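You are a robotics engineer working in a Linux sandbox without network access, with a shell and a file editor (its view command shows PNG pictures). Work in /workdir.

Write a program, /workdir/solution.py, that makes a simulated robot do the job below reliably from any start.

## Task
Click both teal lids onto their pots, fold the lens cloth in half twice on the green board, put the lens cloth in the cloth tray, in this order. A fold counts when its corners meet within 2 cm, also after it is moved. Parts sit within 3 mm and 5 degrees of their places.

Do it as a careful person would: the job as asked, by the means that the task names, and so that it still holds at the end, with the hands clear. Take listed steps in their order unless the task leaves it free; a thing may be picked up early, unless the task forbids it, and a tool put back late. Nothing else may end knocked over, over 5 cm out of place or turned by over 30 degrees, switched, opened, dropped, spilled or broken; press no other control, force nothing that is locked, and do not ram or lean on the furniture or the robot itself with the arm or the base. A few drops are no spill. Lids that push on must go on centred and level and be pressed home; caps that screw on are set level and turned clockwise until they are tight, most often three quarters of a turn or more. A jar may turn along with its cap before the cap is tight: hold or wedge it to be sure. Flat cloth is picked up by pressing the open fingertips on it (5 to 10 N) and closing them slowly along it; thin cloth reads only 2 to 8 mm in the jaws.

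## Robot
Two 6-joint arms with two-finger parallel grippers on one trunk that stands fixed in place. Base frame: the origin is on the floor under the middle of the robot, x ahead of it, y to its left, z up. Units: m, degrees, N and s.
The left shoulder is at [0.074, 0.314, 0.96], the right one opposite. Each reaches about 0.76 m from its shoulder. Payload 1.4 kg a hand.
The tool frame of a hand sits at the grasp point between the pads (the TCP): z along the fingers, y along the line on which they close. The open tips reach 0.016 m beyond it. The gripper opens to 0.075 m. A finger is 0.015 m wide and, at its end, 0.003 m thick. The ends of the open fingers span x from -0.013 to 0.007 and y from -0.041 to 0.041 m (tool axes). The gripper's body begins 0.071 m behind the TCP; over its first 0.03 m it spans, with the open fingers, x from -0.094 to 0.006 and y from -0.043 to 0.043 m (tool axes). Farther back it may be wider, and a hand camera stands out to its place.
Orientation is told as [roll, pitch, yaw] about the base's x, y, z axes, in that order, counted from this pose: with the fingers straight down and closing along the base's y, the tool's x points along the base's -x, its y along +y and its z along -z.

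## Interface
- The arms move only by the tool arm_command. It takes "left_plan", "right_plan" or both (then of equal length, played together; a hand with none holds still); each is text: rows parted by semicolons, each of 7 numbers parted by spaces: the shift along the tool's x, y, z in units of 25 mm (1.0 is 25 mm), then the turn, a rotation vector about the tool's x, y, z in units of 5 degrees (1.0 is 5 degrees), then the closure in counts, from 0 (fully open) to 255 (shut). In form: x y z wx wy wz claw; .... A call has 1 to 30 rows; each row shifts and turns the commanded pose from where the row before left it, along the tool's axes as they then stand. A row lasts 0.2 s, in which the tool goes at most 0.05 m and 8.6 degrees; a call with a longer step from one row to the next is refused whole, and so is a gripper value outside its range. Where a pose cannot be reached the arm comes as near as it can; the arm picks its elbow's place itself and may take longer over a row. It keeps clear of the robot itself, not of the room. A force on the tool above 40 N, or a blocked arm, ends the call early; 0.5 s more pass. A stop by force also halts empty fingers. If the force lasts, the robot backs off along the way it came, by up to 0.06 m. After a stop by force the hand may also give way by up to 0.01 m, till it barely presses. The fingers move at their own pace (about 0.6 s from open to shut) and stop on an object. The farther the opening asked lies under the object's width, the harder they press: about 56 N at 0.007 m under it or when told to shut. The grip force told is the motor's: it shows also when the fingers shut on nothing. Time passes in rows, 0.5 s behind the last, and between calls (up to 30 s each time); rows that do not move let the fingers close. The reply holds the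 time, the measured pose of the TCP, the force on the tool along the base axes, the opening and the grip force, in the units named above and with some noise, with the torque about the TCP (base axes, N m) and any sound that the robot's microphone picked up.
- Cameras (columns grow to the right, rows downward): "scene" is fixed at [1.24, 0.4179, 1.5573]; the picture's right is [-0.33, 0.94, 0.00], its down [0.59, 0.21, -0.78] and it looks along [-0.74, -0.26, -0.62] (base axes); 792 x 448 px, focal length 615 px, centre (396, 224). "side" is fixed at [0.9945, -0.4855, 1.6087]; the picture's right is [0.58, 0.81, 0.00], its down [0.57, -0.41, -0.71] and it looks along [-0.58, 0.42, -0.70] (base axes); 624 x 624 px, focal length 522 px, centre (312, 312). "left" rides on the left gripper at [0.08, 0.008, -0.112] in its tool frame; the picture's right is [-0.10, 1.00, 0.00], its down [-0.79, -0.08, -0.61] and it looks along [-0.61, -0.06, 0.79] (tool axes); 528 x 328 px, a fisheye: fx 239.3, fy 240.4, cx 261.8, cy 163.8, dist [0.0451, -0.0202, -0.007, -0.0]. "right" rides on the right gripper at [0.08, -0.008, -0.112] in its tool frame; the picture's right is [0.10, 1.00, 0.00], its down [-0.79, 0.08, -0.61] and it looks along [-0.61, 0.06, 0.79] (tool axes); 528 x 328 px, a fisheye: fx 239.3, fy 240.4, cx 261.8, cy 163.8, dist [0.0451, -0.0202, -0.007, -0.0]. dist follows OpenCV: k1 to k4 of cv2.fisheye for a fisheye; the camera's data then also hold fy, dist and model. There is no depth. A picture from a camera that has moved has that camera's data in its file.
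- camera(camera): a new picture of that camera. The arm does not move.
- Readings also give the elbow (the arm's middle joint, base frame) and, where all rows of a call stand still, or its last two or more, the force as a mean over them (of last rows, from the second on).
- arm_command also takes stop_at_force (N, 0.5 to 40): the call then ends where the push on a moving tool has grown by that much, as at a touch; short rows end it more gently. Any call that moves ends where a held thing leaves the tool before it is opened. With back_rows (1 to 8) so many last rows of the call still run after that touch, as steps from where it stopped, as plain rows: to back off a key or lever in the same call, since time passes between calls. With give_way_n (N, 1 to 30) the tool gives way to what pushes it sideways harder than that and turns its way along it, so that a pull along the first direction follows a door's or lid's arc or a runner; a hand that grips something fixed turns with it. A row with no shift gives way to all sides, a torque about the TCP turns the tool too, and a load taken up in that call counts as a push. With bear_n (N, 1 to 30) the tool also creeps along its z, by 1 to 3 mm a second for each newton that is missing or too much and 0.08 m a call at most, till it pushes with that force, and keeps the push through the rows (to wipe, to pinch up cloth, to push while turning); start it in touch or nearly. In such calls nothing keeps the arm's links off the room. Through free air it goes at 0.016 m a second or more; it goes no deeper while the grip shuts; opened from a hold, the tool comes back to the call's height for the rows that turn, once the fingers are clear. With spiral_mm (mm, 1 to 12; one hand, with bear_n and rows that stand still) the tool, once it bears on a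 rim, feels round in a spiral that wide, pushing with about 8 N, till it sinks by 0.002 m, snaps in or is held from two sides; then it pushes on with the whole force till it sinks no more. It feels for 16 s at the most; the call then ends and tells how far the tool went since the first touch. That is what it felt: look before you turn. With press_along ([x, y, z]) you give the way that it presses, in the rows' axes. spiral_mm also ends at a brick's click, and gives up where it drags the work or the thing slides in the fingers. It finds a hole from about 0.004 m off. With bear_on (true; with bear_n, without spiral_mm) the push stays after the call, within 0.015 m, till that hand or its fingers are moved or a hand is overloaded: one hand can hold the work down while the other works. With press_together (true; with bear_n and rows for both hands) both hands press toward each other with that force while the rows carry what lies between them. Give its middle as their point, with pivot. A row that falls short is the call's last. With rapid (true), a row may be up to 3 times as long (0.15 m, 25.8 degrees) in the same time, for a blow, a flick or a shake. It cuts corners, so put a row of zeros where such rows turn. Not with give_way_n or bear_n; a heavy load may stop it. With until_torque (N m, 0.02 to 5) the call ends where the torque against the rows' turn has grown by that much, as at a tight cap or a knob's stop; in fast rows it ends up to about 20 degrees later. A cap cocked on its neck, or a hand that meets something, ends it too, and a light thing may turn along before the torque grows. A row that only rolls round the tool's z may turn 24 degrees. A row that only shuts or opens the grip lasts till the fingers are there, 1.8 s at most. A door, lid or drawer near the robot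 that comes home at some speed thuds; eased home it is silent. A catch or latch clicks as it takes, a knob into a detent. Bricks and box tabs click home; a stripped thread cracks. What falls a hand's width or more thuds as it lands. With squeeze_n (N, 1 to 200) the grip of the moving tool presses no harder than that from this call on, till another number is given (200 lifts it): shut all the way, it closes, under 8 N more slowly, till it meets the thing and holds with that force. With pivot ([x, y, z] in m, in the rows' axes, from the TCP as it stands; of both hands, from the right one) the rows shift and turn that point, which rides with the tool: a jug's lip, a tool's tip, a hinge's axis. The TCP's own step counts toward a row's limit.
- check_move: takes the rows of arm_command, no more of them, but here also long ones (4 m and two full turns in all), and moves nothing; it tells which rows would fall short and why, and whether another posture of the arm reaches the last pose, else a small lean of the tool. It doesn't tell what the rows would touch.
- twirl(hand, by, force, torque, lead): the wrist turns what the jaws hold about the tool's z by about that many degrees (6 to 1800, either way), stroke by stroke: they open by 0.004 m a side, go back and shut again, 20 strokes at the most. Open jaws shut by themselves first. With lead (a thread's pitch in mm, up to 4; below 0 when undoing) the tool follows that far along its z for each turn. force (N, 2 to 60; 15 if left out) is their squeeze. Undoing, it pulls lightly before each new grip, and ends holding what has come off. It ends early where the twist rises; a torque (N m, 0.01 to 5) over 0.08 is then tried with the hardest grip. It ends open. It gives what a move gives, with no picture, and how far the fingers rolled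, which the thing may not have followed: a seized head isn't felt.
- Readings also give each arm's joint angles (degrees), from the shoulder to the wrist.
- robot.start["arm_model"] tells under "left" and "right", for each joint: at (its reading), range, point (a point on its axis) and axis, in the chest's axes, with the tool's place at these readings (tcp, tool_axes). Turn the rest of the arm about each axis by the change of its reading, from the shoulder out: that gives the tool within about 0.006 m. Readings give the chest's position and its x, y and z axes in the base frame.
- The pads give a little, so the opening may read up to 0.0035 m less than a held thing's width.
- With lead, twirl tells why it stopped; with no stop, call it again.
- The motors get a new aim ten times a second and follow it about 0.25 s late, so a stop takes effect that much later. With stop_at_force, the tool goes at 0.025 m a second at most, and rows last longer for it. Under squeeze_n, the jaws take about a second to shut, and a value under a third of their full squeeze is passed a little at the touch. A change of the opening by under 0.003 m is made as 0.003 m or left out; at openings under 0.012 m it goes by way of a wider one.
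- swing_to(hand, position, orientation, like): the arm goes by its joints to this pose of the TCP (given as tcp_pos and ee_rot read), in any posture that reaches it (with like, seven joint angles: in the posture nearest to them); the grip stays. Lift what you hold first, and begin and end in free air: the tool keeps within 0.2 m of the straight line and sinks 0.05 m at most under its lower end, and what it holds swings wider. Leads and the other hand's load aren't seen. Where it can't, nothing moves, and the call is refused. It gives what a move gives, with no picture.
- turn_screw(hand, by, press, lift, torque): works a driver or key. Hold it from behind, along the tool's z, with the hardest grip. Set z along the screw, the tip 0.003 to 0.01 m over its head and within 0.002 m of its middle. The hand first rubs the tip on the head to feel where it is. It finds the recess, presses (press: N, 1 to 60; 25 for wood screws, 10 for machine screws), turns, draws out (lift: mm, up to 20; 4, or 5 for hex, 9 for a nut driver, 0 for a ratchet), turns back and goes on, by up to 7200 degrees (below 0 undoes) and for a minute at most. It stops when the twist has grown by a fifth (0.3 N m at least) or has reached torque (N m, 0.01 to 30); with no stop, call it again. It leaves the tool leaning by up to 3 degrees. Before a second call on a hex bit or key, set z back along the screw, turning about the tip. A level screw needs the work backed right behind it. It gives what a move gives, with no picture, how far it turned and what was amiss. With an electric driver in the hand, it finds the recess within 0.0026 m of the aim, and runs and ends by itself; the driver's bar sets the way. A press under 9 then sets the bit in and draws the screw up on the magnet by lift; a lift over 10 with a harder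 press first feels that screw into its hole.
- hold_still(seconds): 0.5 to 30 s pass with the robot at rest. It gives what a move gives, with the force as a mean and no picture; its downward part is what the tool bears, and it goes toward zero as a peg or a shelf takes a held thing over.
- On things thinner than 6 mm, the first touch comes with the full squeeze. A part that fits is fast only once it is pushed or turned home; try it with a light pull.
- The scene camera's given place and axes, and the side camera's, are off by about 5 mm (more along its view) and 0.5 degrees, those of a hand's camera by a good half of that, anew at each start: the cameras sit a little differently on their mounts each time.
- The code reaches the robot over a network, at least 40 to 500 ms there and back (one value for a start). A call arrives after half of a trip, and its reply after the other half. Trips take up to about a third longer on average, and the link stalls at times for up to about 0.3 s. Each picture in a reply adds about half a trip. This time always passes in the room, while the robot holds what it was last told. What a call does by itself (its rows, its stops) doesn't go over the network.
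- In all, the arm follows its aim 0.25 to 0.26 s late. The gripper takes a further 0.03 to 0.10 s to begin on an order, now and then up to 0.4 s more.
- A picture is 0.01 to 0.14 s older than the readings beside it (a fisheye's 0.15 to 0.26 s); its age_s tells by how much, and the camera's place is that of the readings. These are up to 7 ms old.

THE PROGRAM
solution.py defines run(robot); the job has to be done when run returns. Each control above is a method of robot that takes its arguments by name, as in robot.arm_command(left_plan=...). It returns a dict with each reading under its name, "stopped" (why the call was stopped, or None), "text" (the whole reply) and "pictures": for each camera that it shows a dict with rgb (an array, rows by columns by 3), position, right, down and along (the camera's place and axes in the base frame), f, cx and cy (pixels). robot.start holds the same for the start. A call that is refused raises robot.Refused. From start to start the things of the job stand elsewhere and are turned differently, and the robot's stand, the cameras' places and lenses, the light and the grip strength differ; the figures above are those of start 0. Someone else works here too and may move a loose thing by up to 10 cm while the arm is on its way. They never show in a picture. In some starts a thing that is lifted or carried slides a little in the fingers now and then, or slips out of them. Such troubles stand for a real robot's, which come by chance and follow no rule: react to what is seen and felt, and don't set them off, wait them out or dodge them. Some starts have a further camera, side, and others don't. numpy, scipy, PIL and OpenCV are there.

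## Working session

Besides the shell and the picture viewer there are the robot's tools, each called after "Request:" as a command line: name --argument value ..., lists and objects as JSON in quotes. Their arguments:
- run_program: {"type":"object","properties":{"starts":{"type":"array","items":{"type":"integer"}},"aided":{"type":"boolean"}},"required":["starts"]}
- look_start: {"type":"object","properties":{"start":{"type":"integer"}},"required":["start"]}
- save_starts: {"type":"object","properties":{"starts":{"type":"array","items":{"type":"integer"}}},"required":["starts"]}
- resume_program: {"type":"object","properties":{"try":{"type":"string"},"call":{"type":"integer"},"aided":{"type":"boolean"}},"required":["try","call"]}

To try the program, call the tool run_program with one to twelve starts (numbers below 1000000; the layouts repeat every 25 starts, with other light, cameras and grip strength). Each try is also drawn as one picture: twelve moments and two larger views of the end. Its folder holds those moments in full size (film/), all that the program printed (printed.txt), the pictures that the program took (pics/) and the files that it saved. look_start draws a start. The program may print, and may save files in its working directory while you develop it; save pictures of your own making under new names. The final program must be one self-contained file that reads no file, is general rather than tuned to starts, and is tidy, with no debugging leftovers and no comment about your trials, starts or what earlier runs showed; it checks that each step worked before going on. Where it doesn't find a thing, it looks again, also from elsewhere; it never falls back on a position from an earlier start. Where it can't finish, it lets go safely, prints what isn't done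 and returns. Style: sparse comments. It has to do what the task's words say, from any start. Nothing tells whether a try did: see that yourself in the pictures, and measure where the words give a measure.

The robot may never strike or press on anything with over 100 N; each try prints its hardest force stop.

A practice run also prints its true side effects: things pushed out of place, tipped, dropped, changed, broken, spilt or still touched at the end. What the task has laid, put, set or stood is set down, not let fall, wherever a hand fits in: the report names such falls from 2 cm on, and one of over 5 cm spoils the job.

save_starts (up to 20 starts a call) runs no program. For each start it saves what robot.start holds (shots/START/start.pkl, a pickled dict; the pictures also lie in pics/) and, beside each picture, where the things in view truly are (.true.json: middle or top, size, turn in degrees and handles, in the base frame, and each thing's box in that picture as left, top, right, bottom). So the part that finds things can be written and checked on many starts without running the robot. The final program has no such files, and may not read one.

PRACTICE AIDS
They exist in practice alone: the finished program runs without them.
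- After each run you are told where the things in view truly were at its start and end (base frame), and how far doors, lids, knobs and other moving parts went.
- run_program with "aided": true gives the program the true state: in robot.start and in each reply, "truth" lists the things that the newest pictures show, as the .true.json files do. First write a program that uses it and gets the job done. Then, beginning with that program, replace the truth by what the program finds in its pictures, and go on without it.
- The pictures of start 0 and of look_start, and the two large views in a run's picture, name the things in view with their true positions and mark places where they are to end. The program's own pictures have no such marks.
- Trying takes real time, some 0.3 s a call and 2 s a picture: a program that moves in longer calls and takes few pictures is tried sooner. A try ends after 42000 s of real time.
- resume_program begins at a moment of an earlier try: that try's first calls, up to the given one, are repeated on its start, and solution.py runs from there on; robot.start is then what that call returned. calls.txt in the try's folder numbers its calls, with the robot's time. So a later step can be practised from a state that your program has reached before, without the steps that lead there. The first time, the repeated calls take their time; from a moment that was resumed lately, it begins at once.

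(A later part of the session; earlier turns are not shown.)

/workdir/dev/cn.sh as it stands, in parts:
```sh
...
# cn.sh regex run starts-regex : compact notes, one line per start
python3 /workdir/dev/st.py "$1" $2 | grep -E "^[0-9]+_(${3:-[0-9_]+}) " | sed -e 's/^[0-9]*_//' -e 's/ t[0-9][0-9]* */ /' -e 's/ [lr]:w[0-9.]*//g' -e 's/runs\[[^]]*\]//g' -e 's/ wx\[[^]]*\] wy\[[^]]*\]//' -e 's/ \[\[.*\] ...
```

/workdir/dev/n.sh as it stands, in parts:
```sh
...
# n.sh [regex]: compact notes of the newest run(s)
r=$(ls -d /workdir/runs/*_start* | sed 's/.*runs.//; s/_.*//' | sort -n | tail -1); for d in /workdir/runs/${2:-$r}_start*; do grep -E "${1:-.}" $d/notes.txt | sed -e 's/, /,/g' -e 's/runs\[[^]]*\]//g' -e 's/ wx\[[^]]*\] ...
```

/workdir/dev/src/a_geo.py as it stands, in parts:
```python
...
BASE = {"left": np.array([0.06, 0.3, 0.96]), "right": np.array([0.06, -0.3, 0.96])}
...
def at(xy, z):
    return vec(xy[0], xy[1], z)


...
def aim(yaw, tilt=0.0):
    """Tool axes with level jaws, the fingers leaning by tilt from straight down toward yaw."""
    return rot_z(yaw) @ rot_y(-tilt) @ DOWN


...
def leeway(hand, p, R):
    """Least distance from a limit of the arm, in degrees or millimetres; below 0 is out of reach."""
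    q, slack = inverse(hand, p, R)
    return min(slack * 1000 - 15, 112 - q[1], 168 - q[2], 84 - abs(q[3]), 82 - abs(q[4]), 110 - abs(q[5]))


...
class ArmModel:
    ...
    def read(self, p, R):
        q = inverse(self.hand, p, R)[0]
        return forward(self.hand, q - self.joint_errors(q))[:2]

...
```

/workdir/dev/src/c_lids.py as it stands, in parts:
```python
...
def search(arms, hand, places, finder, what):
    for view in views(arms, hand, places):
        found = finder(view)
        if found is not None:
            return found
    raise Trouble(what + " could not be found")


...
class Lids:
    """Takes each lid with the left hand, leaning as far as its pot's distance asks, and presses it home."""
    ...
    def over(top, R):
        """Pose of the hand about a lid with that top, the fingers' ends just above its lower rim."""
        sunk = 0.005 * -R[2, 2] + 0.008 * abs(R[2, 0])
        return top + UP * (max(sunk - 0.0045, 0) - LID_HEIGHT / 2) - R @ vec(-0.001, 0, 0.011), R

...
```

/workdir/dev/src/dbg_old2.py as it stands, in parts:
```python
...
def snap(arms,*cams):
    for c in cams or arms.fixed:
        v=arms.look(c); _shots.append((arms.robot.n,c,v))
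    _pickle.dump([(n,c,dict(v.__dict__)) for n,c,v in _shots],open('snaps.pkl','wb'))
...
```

```bash
cd /workdir/dev; python3 st.py - 149
```

```text
   5 lids@128 mpTTp s385 F^mp s273 FFpp l H5[251] Q9[297] X[302]again| pTpp s392 F^mp s263 F^p s387 F^p s234 F^p s345 F X[518]no further corner is i| mpTp s328 F^p s215 F X[630]no further corner is i| pTp s356 F^p s252 F^p s386 F^mp s227 F X[791]no further corner is i| t t1175
   6 lids@121 pTp s384 F^pp s270 FFpp l H14[228] Q25[275] TT36[323]| X[329]again| ppTp s378 F^p s284 FFpp l H50[480] Q129[531] TT137[575]| X[581]the folds came undone| mpmpTp s307 F^p s259 FFpp l H11[755] Q25[804] TT22[849]| t t1224
   7 lids@89 pTp s373 F^p s267 FFpp l H2[191] Q11[238] X[244]again| pTp s390 F^p s260 FF X[342]did not spread flat| mmmpTTp s375 F^p s245 F X[476]no further corner is i| ppTTTp s365 F^p s241 FFppp l l l H22[657] X[674]the fingers did not ge| t t1081
   8 lids@146 pTp s388 F^p s273 FFpp l H10[240] Q17[284] X[289]again| pTp s396 F^mp s264 F^p s387 F^p s238 F^p s297 F^ X[478]out of reach in row 20| pTp s368 F X[545]no further corner is i| pTTp s320 F X[619]no further corner is i| pTp s347 F^p s247 F^p s387 F^p s235 F^p s371 F^p s231 F X[826]did not spread flat| t t1215
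   9 lids@146 pTp s387 F^p s260 FFpp l l H3[234] Q21[282] TT20[329]| X[335]again| ppTp s362 F^pp s262 F X[460]no further corner is i| pTp s321 F^p s259 FFpmp l l H4[609] Q12[656] TT13[704]| t t1051
  10 lids@82 pTp s391 F^mp s253 FFpmp l H10[214] Q21[260] X[265]again| pTTT X[316]no corner came out| pTTT X[370]no corner came out| pTp s389 F^p s316 F^p s394 F^p s264 FFmpp l H33[576] Q42[621] TT42[664]| t t1038
  11  t t436
  14 lids@155 pTp s384 F^p s259 FF X[211]did not spread flat| pTp s386 F^p s262 F^p s386 F^mp s218 F^p s360 F^p s244 F X[430]did not spread flat| pTp s388 F^mp s256 F^p s360 F^mp s225 F^p s375 F^p s248 F X[657]did not spread flat| t t946
  18 lids@127 pTp s366 F X[179]no further corner is i| pTmmmp s337 F X[307]no further corner is i| pTp s320 F^p s234 F X[424]no further corner is i| pTp s387 F^p s276 F^mp s387 F^p s274 F^p s387 F^p s246 F X[648]did not spread flat| pTp s337 F X[711]no further corner is i| t t998
  21  t t435
  22 lids@137 pTp s375 F^pp s250 FFpp l H7[232] Q12[278] X[283]again| pTmp s296 F X[356]no further corner is i| pTp s379 F^p s231 F^p s380 F^mp s226 F^p s334 F^ X[569]out of reach in row 1 | mpTp s391 F^p s245 FFpp l l H12[714] Q123[760] TT123[805]| t t1271
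  24 lids@85 pTp s355 F X[136]no further corner is i| pTp s305 F X[209]no further corner is i| mpTmp s379 F X[307]no further corner is i| pTTT X[360]no corner came out| pTTT X[413]no corner came out| pTTT X[466]no corner came out| pTp s374 F X[543]no further corner is i| t t884
```

```bash
cd /workdir/dev; for s in 11 21; do echo == $s; sed -e 's/, /,/g' -e 's/ left tip/ tip/' /workdir/runs/149_start$s/notes.txt | cut -c1-150 | head -24; done
```

```text
== 11
[42] t69 calibrated True
[52] t86 at lid tip [452,149,758] F [0.6,0.1,0.8] w 0.068 
[52] t86    off [0,0,2]
[57] t94    in hand [-1,0,10] [-4,0,11] [-0.1 -1.7 -0. ] 0.85 1
[70] t116 at lid tip [455,151,759] F [-1.0,0.6,1.1] w 0.0676 
[70] t116    off [2,0,1]
[75] t125    in hand [0,0,9] [1,0,8] [-0.  -1.1  0. ] 0.65 7
[88] t148 at lid tip [454,151,758] F [-0.1,1.3,0.1] w 0.0676 
[88] t148    off [1,-1,1]
[93] t156    in hand [-1,0,9] [-3,0,10] [-0.3 -1.4 -0. ] 0.77 1
[106] t179 at lid tip [458,72,759] F [-1.1,0.6,1.6] w 0.0676 
[106] t179    off [0,0,1]
[111] t188    in hand [-2,0,10] [-5,0,11] [-0.5 -0.9  0. ] 0.76 1
[124] t210 at lid tip [458,152,760] F [-0.1,0.3,0.3] w 0.068 
[124] t210    off [4,-2,2]
[127] t217 STOP out of reach in row 9 (row 9: the arm is stretched; short by 0.003 m and 0.0 degrees) [0.0505]
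[130] t220    in hand [3,0,8] [2,0,7] [-0.4 -1.   0. ] 0.72 1
[143] t242 at lid tip [452,154,760] F [-1.3,0.2,0.8] w 0.0674 
[143] t242    off [0,-1,2]
[148] t251    in hand [-1,0,11] [-1,-1,11] [-0.1 -1.2  0. ] 0.73 1
[161] t273 at lid tip [451,158,759] F [-0.1,-0.2,0.6] w 0.0676 
[161] t273    off [1,0,1]
[166] t282    in hand [-1,0,10] [-2,-1,8] [ 0.9 -0.6 -0. ] 0.72 1
[179] t304 at lid tip [455,160,759] F [-0.1,0.6,0.1] w 0.0678 
== 21
[11] t14 at lid tip [498,56,761] F [-0.3,0.0,0.1] w 0.068 
[11] t14    off [-1,1,-1]
[16] t21    in hand [-4,0,9] [-6,-2,11] [-0.2 -1.3  0. ] 0.8 1
[22] t28 set tip [603,48,801] F [-0.7,-0.6,5.3] w 0.0508 
[22] t28    gap 4 [1,0,4] [([480,151,756],0),([597,65,798],0)]
[23] t30 press 12  tip [602,48,800] F [-4.85,1.68,13.03] w 0.0508 
[24] t32 press 19 snap tip [600,48,798] F [-6.85,2.78,19.98] w 0.0508 
[49] t66 at lid tip [420,145,760] F [1.0,-0.3,1.0] w 0.0678 
[49] t66    off [2,0,0]
[54] t73    in hand [-1,0,7] [-3,-1,8] [-0.  -1.2  0. ] 0.86 1
[60] t81 set tip [598,126,801] F [0.3,0.1,6.0] w 0.0508 
[60] t81    gap 5 [-1,-1,5] [([589,144,798],1),([597,65,797],0)]
[64] t85    in hand [-3,-1,8] [-3,-1,8] [ 0.1 -1.2  0. ] 0.85 1
[70] t92 set tip [604,123,805] F [-4.9,1.4,6.7] w 0.0508 
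[70] t92    gap 9 [1,-2,9] [([594,143,802],10),([597,65,797],0)]
[74] t97    in hand [-3,-1,8] [10,0,-2] [-0.   3.9  0. ] 0.56 7
[80] t105 set tip [623,116,801] F [-0.4,0.3,5.6] w 0.0506 
[80] t105    gap 7 [0,-1,8] [([612,137,798],24),([597,65,797],0)]
[84] t110    in hand [10,0,-2] [11,2,-8] [-0.2 11.6 -0. ] 0.48 7
[90] t117 set tip [620,118,800] F [-1.6,0.8,5.0] w 0.0506 
[90] t117    gap 7 [0,1,6] [([608,138,797],29),([597,65,797],0)]
[94] t122    in hand [10,0,-2] [2,-1,6] [-0.2 10.3  0. ] 0.47 7
[98] t127 set tip [623,115,799] F [1.0,0.4,3.5] w 0.0506 
[98] t127    gap 5 [4,-2,6] [([612,136,796],30),([597,65,797],0)]
```

```bash
cd /workdir/dev; python3 - <<'E'
import glob,re,ast,collections
exec(open('v.py').read().split("if __name__")[0])
rows=collections.Counter()
for d in sorted(glob.glob('/workdir/runs/1[2-4]*_start*')):
    try: L=open(d+'/notes.txt').read().split('\n')
    except: continue
    for i,l in enumerate(L):
        m=re.search(r'gap (-?\d+) (\[.*?\]) (\[.*\])',l)
        if m:
            tip=ast.literal_eval(re.search(r'tip (\[.*?\])',L[i-1])[1]); lids=ast.literal_eval(m[3])
            if not lids: continue
            c,t=min(lids,key=lambda x:np.hypot(x[0][0]-tip[0],x[0][1]-tip[1])); snap=any('snap' in x for x in L[i+1:i+3])
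            rows[(int(m[1]),'z',c[2],'tilt',min(t,5),snap)]+=1
for k in sorted(rows): print(k,rows[k],end='; ')
print()
for tilt in (40,44,48,55):
    out=[]
    for z in (.803,.85,.878):
        r=.5
        while leeway('left',*Lids.over(at(BASE['left'][:2]+(r,0),z),aim(0,tilt)))>-13: r+=.001
        out.append(round(r,3))
    print(tilt,out)
E
sed -e 's/, /,/g' -e 's/ left tip/ tip/' /workdir/runs/149_start21/notes.txt | sed -n '25,60p' | grep -vE 'off|in hand' | cut -c1-130
```

```text
[112] t148 at lid tip [422,140,761] F [0.8,-0.4,0.9] w 0.0678 
[123] t162 set tip [521,133,801] F [-2.6,0.4,5.1] w 0.0504 
[123] t162    gap 6 [-1,-1,6] [([517,147,798],1),([563,82,797],0)]
[133] t174 set tip [522,134,802] F [-1.2,-0.3,7.5] w 0.0504 
[133] t174    gap 6 [-2,0,6] [([517,147,798],1),([564,82,797],0)]
[143] t186 set tip [522,134,802] F [-2.2,-0.2,7.2] w 0.0504 
[143] t186    gap 6 [-2,1,7] [([517,147,798],2),([564,83,797],0)]
[153] t198 set tip [522,132,802] F [-1.7,0.6,7.3] w 0.0504 
[153] t198    gap 6 [-2,0,6] [([517,147,798],2),([564,82,797],0)]
[161] t208 set tip [522,134,802] F [-0.3,0.9,7.5] w 0.0504 
[161] t208    gap 6 [-2,1,6] [([518,147,798],1),([564,82,797],0)]
[176] t228 at lid tip [426,141,761] F [0.1,0.3,0.0] w 0.0682 
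[186] t241 set tip [501,137,802] F [-3.5,0.6,8.2] w 0.0504 
[186] t241    gap 6 [0,1,6] [([495,150,798],1),([549,91,797],0)]
[196] t253 set tip [500,136,802] F [-2.5,0.9,7.1] w 0.0504 
[196] t253    gap 6 [-2,1,6] [([495,150,798],2),([549,92,797],0)]
[206] t265 set tip [500,136,802] F [-0.6,-0.2,8.2] w 0.0504 
[206] t265    gap 6 [-3,0,6] [([495,150,798],2),([549,92,797],0)]
[216] t277 set tip [500,137,802] F [-2.2,0.8,6.6] w 0.0504 
[216] t277    gap 5 [-1,1,6] [([495,150,798],2),([549,92,797],0)]
[226] t289 set tip [507,134,807] F [-1.8,1.0,9.7] w 0.0504 
[226] t289    gap 12 [3,-1,12] [([501,148,804],3),([549,92,797],0)]
[313] t389 at lid tip [421,141,767] F [-0.3,0.2,0.2] w 0.0682 Traceback (most recent call last):
  File "<stdin>", line 10, in <module>
TypeError: 'NoneType' object is not subscriptable
```

```bash
cd /workdir/dev; python3 - <<'E'
import glob,re,ast,collections
exec(open('v.py').read().split("if __name__")[0])
rows=collections.Counter()
for d in sorted(glob.glob('/workdir/runs/1[2-4]*_start*')):
    if '149_start21' in d: continue
    try: L=open(d+'/notes.txt').read().split('\n')
    except: continue
    for i,l in enumerate(L):
        m=re.search(r'gap (-?\d+) (\[.*?\]) (\[.*\])',l); t=re.search(r'tip (\[.*?\])',L[i-1])
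        if m and t:
            tip=ast.literal_eval(t[1]); lids=ast.literal_eval(m[3])
            if not lids: continue
            c,t=min(lids,key=lambda x:np.hypot(x[0][0]-tip[0],x[0][1]-tip[1])); snap=[re.search(r'press (\d+)',x)[1] for x in L[i+1:i+3] if 'snap' in x]
            rows[(int(m[1]),c[2],t>2,snap[0] if snap else '-')]+=1
for k in sorted(rows): print(k,rows[k],end='; ')
print()
for tilt in (40,44,48,55):
    out=[]
    for z in (.803,.85,.878):
        r=.5
        while leeway('left',*Lids.over(at(BASE['left'][:2]+(r,0),z),aim(0,tilt)))>-13: r+=.001
        out.append(round(r,3))
    print(tilt,out)
E
grep -h "in hand" /workdir/runs/149_start11/notes.txt | wc -l; grep -E "set tip|STOP" /workdir/runs/149_start11/notes.txt | cut -c1-140 | head -5
```

```text
(-2, 797, False, '12') 1; (-2, 798, False, '-') 1; (-2, 798, False, '19') 4; (-1, 798, False, '-') 3; (-1, 798, False, '12') 2; (-1, 798, False, '19') 21; (0, 798, False, '-') 4; (0, 798, False, '19') 11; (1, 798, False, '-') 1; (1, 798, False, '12') 1; (1, 798, False, '19') 8; (1, 798, True, '19') 1; (2, 798, False, '19') 1; (2, 798, True, '19') 1; (2, 801, False, '-') 1; (3, 804, False, '-') 1; (4, 798, False, '19') 4; (4, 798, True, '19') 1; (4, 804, False, '12') 1; (5, 798, False, '-') 4; (5, 804, False, '-') 1; (5, 805, False, '-') 3; (6, 804, False, '-') 2; (6, 805, False, '-') 1; (7, 801, True, '-') 1; (10, 803, True, '-') 1; (10, 804, True, '-') 1; (11, 804, False, '-') 3; 
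40 [0.66, 0.652, 0.645]
44 [0.676, 0.669, 0.663]
48 [0.691, 0.685, 0.68]
55 [0.716, 0.712, 0.707]
12
[127] t217 STOP out of reach in row 9 (row 9: the arm is stretched; short by 0.003 m and 0.0 degrees) [0.0505]
[200] t342 STOP out of reach in row 9 (row 9: the arm is stretched; short by 0.003 m and 0.0 degrees) [0.0507]
```

```bash
cd /workdir/dev; for s in 5 6 7 8 9 10 22; do echo == $s; grep -E 'flat area|half box|reaches|quarter box|tray box' /workdir/runs/149_start$s/notes.txt | sed -e 's/, /,/g' -e 's/runs\[[^]]*\]//g' -e 's/ t[0-9]* */ /' -e 's/ [lr]:w[0-9.]*//g' -e 's/tip\[[^]]*\] a[0-9]* *c.:[0-9]* //g' -e 's/ at\[[^]]*\] yaw[-0-9]*//' -e 's/ wx\[[^]]*\] wy\[[^]]*\]//' -e 's/ jut [0-9]*//' -e 's/in tray.*GAP/GAP/' -e 's/ open [0-9.]*//' -e 's/ span [0-9]*//'| awk '/flat area/{f=$0;next} /half/{print f} {print}' | grep -v reaches | cut -c1-120; done
```

```text
== 5
[221] flat area 0.94 across 308 [[100,147],[-153,148],[-154,-160],[103,-160]] top 17
[251] half box[161,318] rag2 pairs [0,-3,1] [0,-5,1] top 11
[221] flat area 0.94 across 308 [[100,147],[-153,148],[-154,-160],[103,-160]] top 17
[297] quarter box[160,160] rag2 GAP 9 rel[[0,4],[-1,3],[0,-2],[1,-5]] top 23
== 6
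[198] flat area 0.88 across 321 [[89,172],[-125,147],[-155,-165],[105,-145]] top 18
[228] half box[162,322] rag3 pairs [11,-9,3] [-4,-9,-1] top 16
[198] flat area 0.88 across 321 [[89,172],[-125,147],[-155,-165],[105,-145]] top 18
[275] quarter box[161,159] rag2 GAP 25 rel[[-9,-10],[-5,11],[4,-5],[9,4]] top 27
[323] tray box[151,171] rag5 GAP 36 rel[[-6,3],[1,21],[1,-14],[4,-11]] top 18
[451] flat area 0.96 across 316 [[95,-162],[-207,-144],[-192,164],[104,146]] top 10
[480] half box[162,313] rag4 pairs [-8,-49,-11] [-2,-1,-6] top 34
[451] flat area 0.96 across 316 [[95,-162],[-207,-144],[-192,164],[104,146]] top 10
[531] quarter box[164,155] rag3 GAP 129 rel[[8,-34],[5,-37],[16,-17],[-29,88]] top 33
[575] tray box[165,168] rag12 GAP 137 rel[[1,-44],[0,-45],[22,-3],[-23,91]] top 22
[726] flat area 0.91 across 311 [[98,-157],[125,150],[-148,174],[-146,-129]] top 23
[755] half box[160,317] rag3 pairs [3,-2,1] [2,-11,0] top 12
[726] flat area 0.91 across 311 [[98,-157],[125,150],[-148,174],[-146,-129]] top 23
[804] quarter box[170,161] rag5 GAP 25 rel[[-4,3],[10,-5],[7,-1],[-13,4]] top 18
[849] tray box[159,159] rag4 GAP 22 rel[[-5,-2],[9,-1],[7,4],[-12,-1]] top 9
== 7
[160] flat area 0.88 across 312 [[102,143],[-138,145],[-156,-144],[84,-168]] top 21
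[191] half box[152,317] rag3 pairs [-2,-1,1] [1,-1,-2] top 21
[160] flat area 0.88 across 312 [[102,143],[-138,145],[-156,-144],[84,-168]] top 21
[238] quarter box[154,149] rag7 GAP 11 rel[[0,-5],[2,1],[-3,1],[0,3]] top 34
[605] flat area 0.87 across 333 [[113,120],[65,-184],[-175,-155],[-134,137]] top 22
[657] half box[156,316] rag5 pairs [3,-7,-7] [-14,-12,-12] top 19
== 8
[211] flat area 0.99 across 319 [[120,141],[-185,153],[-172,-154],[121,-168]] top 19
[240] half box[159,324] rag3 pairs [-6,-9,1] [0,-4,1] top 11
[211] flat area 0.99 across 319 [[120,141],[-185,153],[-172,-154],[121,-168]] top 19
[284] quarter box[156,160] rag3 GAP 17 rel[[-3,8],[4,6],[-1,-6],[0,-9]] top 24
== 9
[200] flat area 0.91 across 315 [[119,143],[-142,157],[-152,-153],[98,-170]] top 21
[234] half box[160,319] rag2 pairs [-1,-1,2] [-1,-3,1] top 13
[200] flat area 0.91 across 315 [[119,143],[-142,157],[-152,-153],[98,-170]] top 21
[282] quarter box[159,160] rag1 GAP 21 rel[[3,-2],[-2,7],[-1,-2],[1,-3]] top 25
[329] tray box[153,157] rag3 GAP 20 rel[[2,-2],[-2,8],[-1,-2],[2,-3]] top 17
[561] flat area 0.87 across 316 [[-149,-155],[-147,139],[61,184],[103,-124]] top 16
[609] half box[157,318] rag4 pairs [-3,-3,-1] [-1,-2,0] top 17
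[561] flat area 0.87 across 316 [[-149,-155],[-147,139],[61,184],[103,-124]] top 16
[656] quarter box[162,160] rag2 GAP 12 rel[[-3,-4],[2,7],[3,-1],[-2,-2]] top 15
[704] tray box[156,158] rag3 GAP 13 rel[[-3,-4],[1,7],[2,0],[0,-4]] top 6
== 10
[172] flat area 0.85 across 320 [[101,143],[-138,143],[-155,-163],[91,-171]] top 22
[214] half box[159,319] rag3 pairs [-3,-1,0] [0,-2,10] top 13
[172] flat area 0.85 across 320 [[101,143],[-138,143],[-155,-163],[91,-171]] top 22
[260] quarter box[159,162] rag2 GAP 21 rel[[-2,-6],[-8,-1],[3,3],[7,4]] top 18
[534] flat area 0.84 across 314 [[99,-150],[85,156],[-207,131],[-193,-143]] top 17
[576] half box[163,317] rag5 pairs [33,-3,2] [0,-8,9] top 16
[534] flat area 0.84 across 314 [[99,-150],[85,156],[-207,131],[-193,-143]] top 17
[621] quarter box[156,159] rag4 GAP 42 rel[[7,11],[-26,-13],[8,0],[11,2]] top 47
[664] tray box[150,168] rag9 GAP 42 rel[[9,9],[-25,-15],[4,2],[12,4]] top 33
== 22
[201] flat area 0.85 across 317 [[89,162],[-126,142],[-151,-150],[102,-149]] top 18
[232] half box[160,319] rag2 pairs [1,-5,1] [3,-6,3] top 11
[201] flat area 0.85 across 317 [[89,162],[-126,142],[-151,-150],[102,-149]] top 18
[278] quarter box[162,159] rag2 GAP 12 rel[[3,1],[4,4],[-6,-2],[-1,-3]] top 24
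[680] flat area 0.9 across 316 [[106,146],[-157,136],[-133,-137],[104,-161]] top 30
[714] half box[161,319] rag2 pairs [-8,-2,10] [1,0,3] top 19
[680] flat area 0.9 across 316 [[106,146],[-157,136],[-133,-137],[104,-161]] top 30
[760] quarter box[164,151] rag3 GAP 123 rel[[-25,86],[6,-27],[8,-29],[10,-31]] top 31
[805] tray box[151,155] rag3 GAP 123 rel[[-22,86],[0,-26],[10,-30],[12,-30]] top 20
```

```bash
cd /workdir/dev; W=.22 python3 v.py top 4 330 149_5:301 149_6:279,535,808 149_7:242 149_8:288 149_9:286,660 149_10:264,625 149_22:282,764
```

```text
(no output)
```

View /workdir/dev/s1.png

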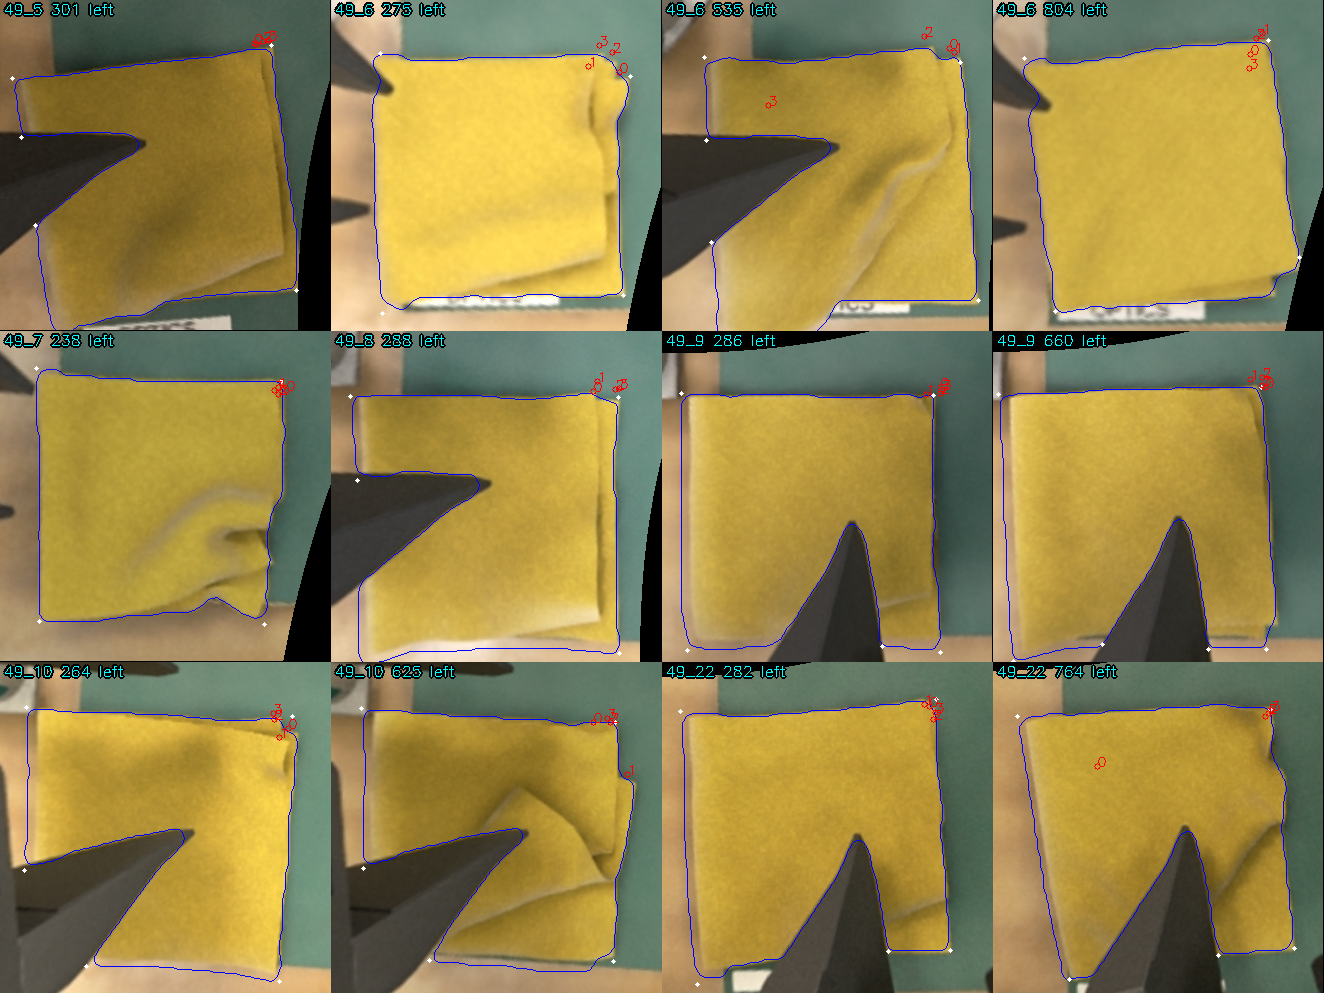

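```bash
cd /workdir/dev/src; for f in f_old.py f_old2.py f_old3.py f_old4.py f_old5.py f_old6.py g_s.py e_q.py e_q_old.py g_var.py; do echo "== $f"; python3 - $f <<'E'
import ast,sys
t=ast.parse(open(sys.argv[1]).read()); out=[]
for n in ast.walk(t):
    if isinstance(n,ast.FunctionDef):
        d=ast.get_docstring(n)
        if sys.argv[1][0]!='f' or any(k in n.name for k in('quart','fold','flip','second','packet')): out.append(n.name+(': '+d.split('\n')[0][:110] if d else ''))
print(' | '.join(out))
E
done
```

```text
== f_old.py

== f_old2.py
quarter: Hang the doubled cloth from the middles of its long edges and lay it down toward the left.
== f_old3.py
quarter: Raise a ridge of both layers across the doubled cloth, hang it from that, and lay it down.
== f_old4.py
quarter: Raise a ridge of both layers across the doubled cloth, hang it from that, and lay it down.
== f_old5.py
quarter: Raise a ridge of both layers across the doubled cloth, hang it from that, and lay it down.
== f_old6.py
quarter: Raise a ridge of both layers across the doubled cloth, hang it from that, and lay it down.
== g_s.py
corners | scoop3 | slay | rolled: fingers lean toward the left of yaw by roll | flip | near_test | drape2: s=+1 trails to the left | redo | up | halve2 | faces | flip2 | reheld | fwd | pairs | lays | shake | shakes | relay | flip3 | flip4 | push | xfer: side: outward bearing of the gripped edge relative to the board | spade | sweep | away | totray | trials | lifted | side_gap | sweep2 | totray2 | layin | drag | lay2 | p2 | rol | faces2 | flip5 | take2 | endbox | flip6 | take3 | hand_over | hold | lay3 | p3 | lay4 | low | taut | taut | taut | taut | P | low | low | outer | low | outer | low | F
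== e_q.py
true_box | edge_near | seen_box | ask | shut | saddle | toe | edge_from | land | rise | under | centre | corners | tent | edge_line | stair | strip | at_crease | tent_c | diamond | prime | on_ridge | crease | straddle | lay2 | scoop: T: hand -> (edge point, outward bearing, inner, yaw, tilt) | true_tray | to_tray | V
== e_q_old.py
true_box | edge_near | scoop: T: hand -> (edge point, outward bearing, inner, yaw, tilt) | vee: pts: (middle, bearing from right to left) | mline | orbit | ends | direct | slay | seen_box | rehang | ridge | mid2 | rl | flip3 | slay1 | faces | flip | hard | rolled | ask | scan | shut | under | centre | saddle | scan | scan | V | say | V | ok | ok
== g_var.py
Q | halve | raise_ridge
```

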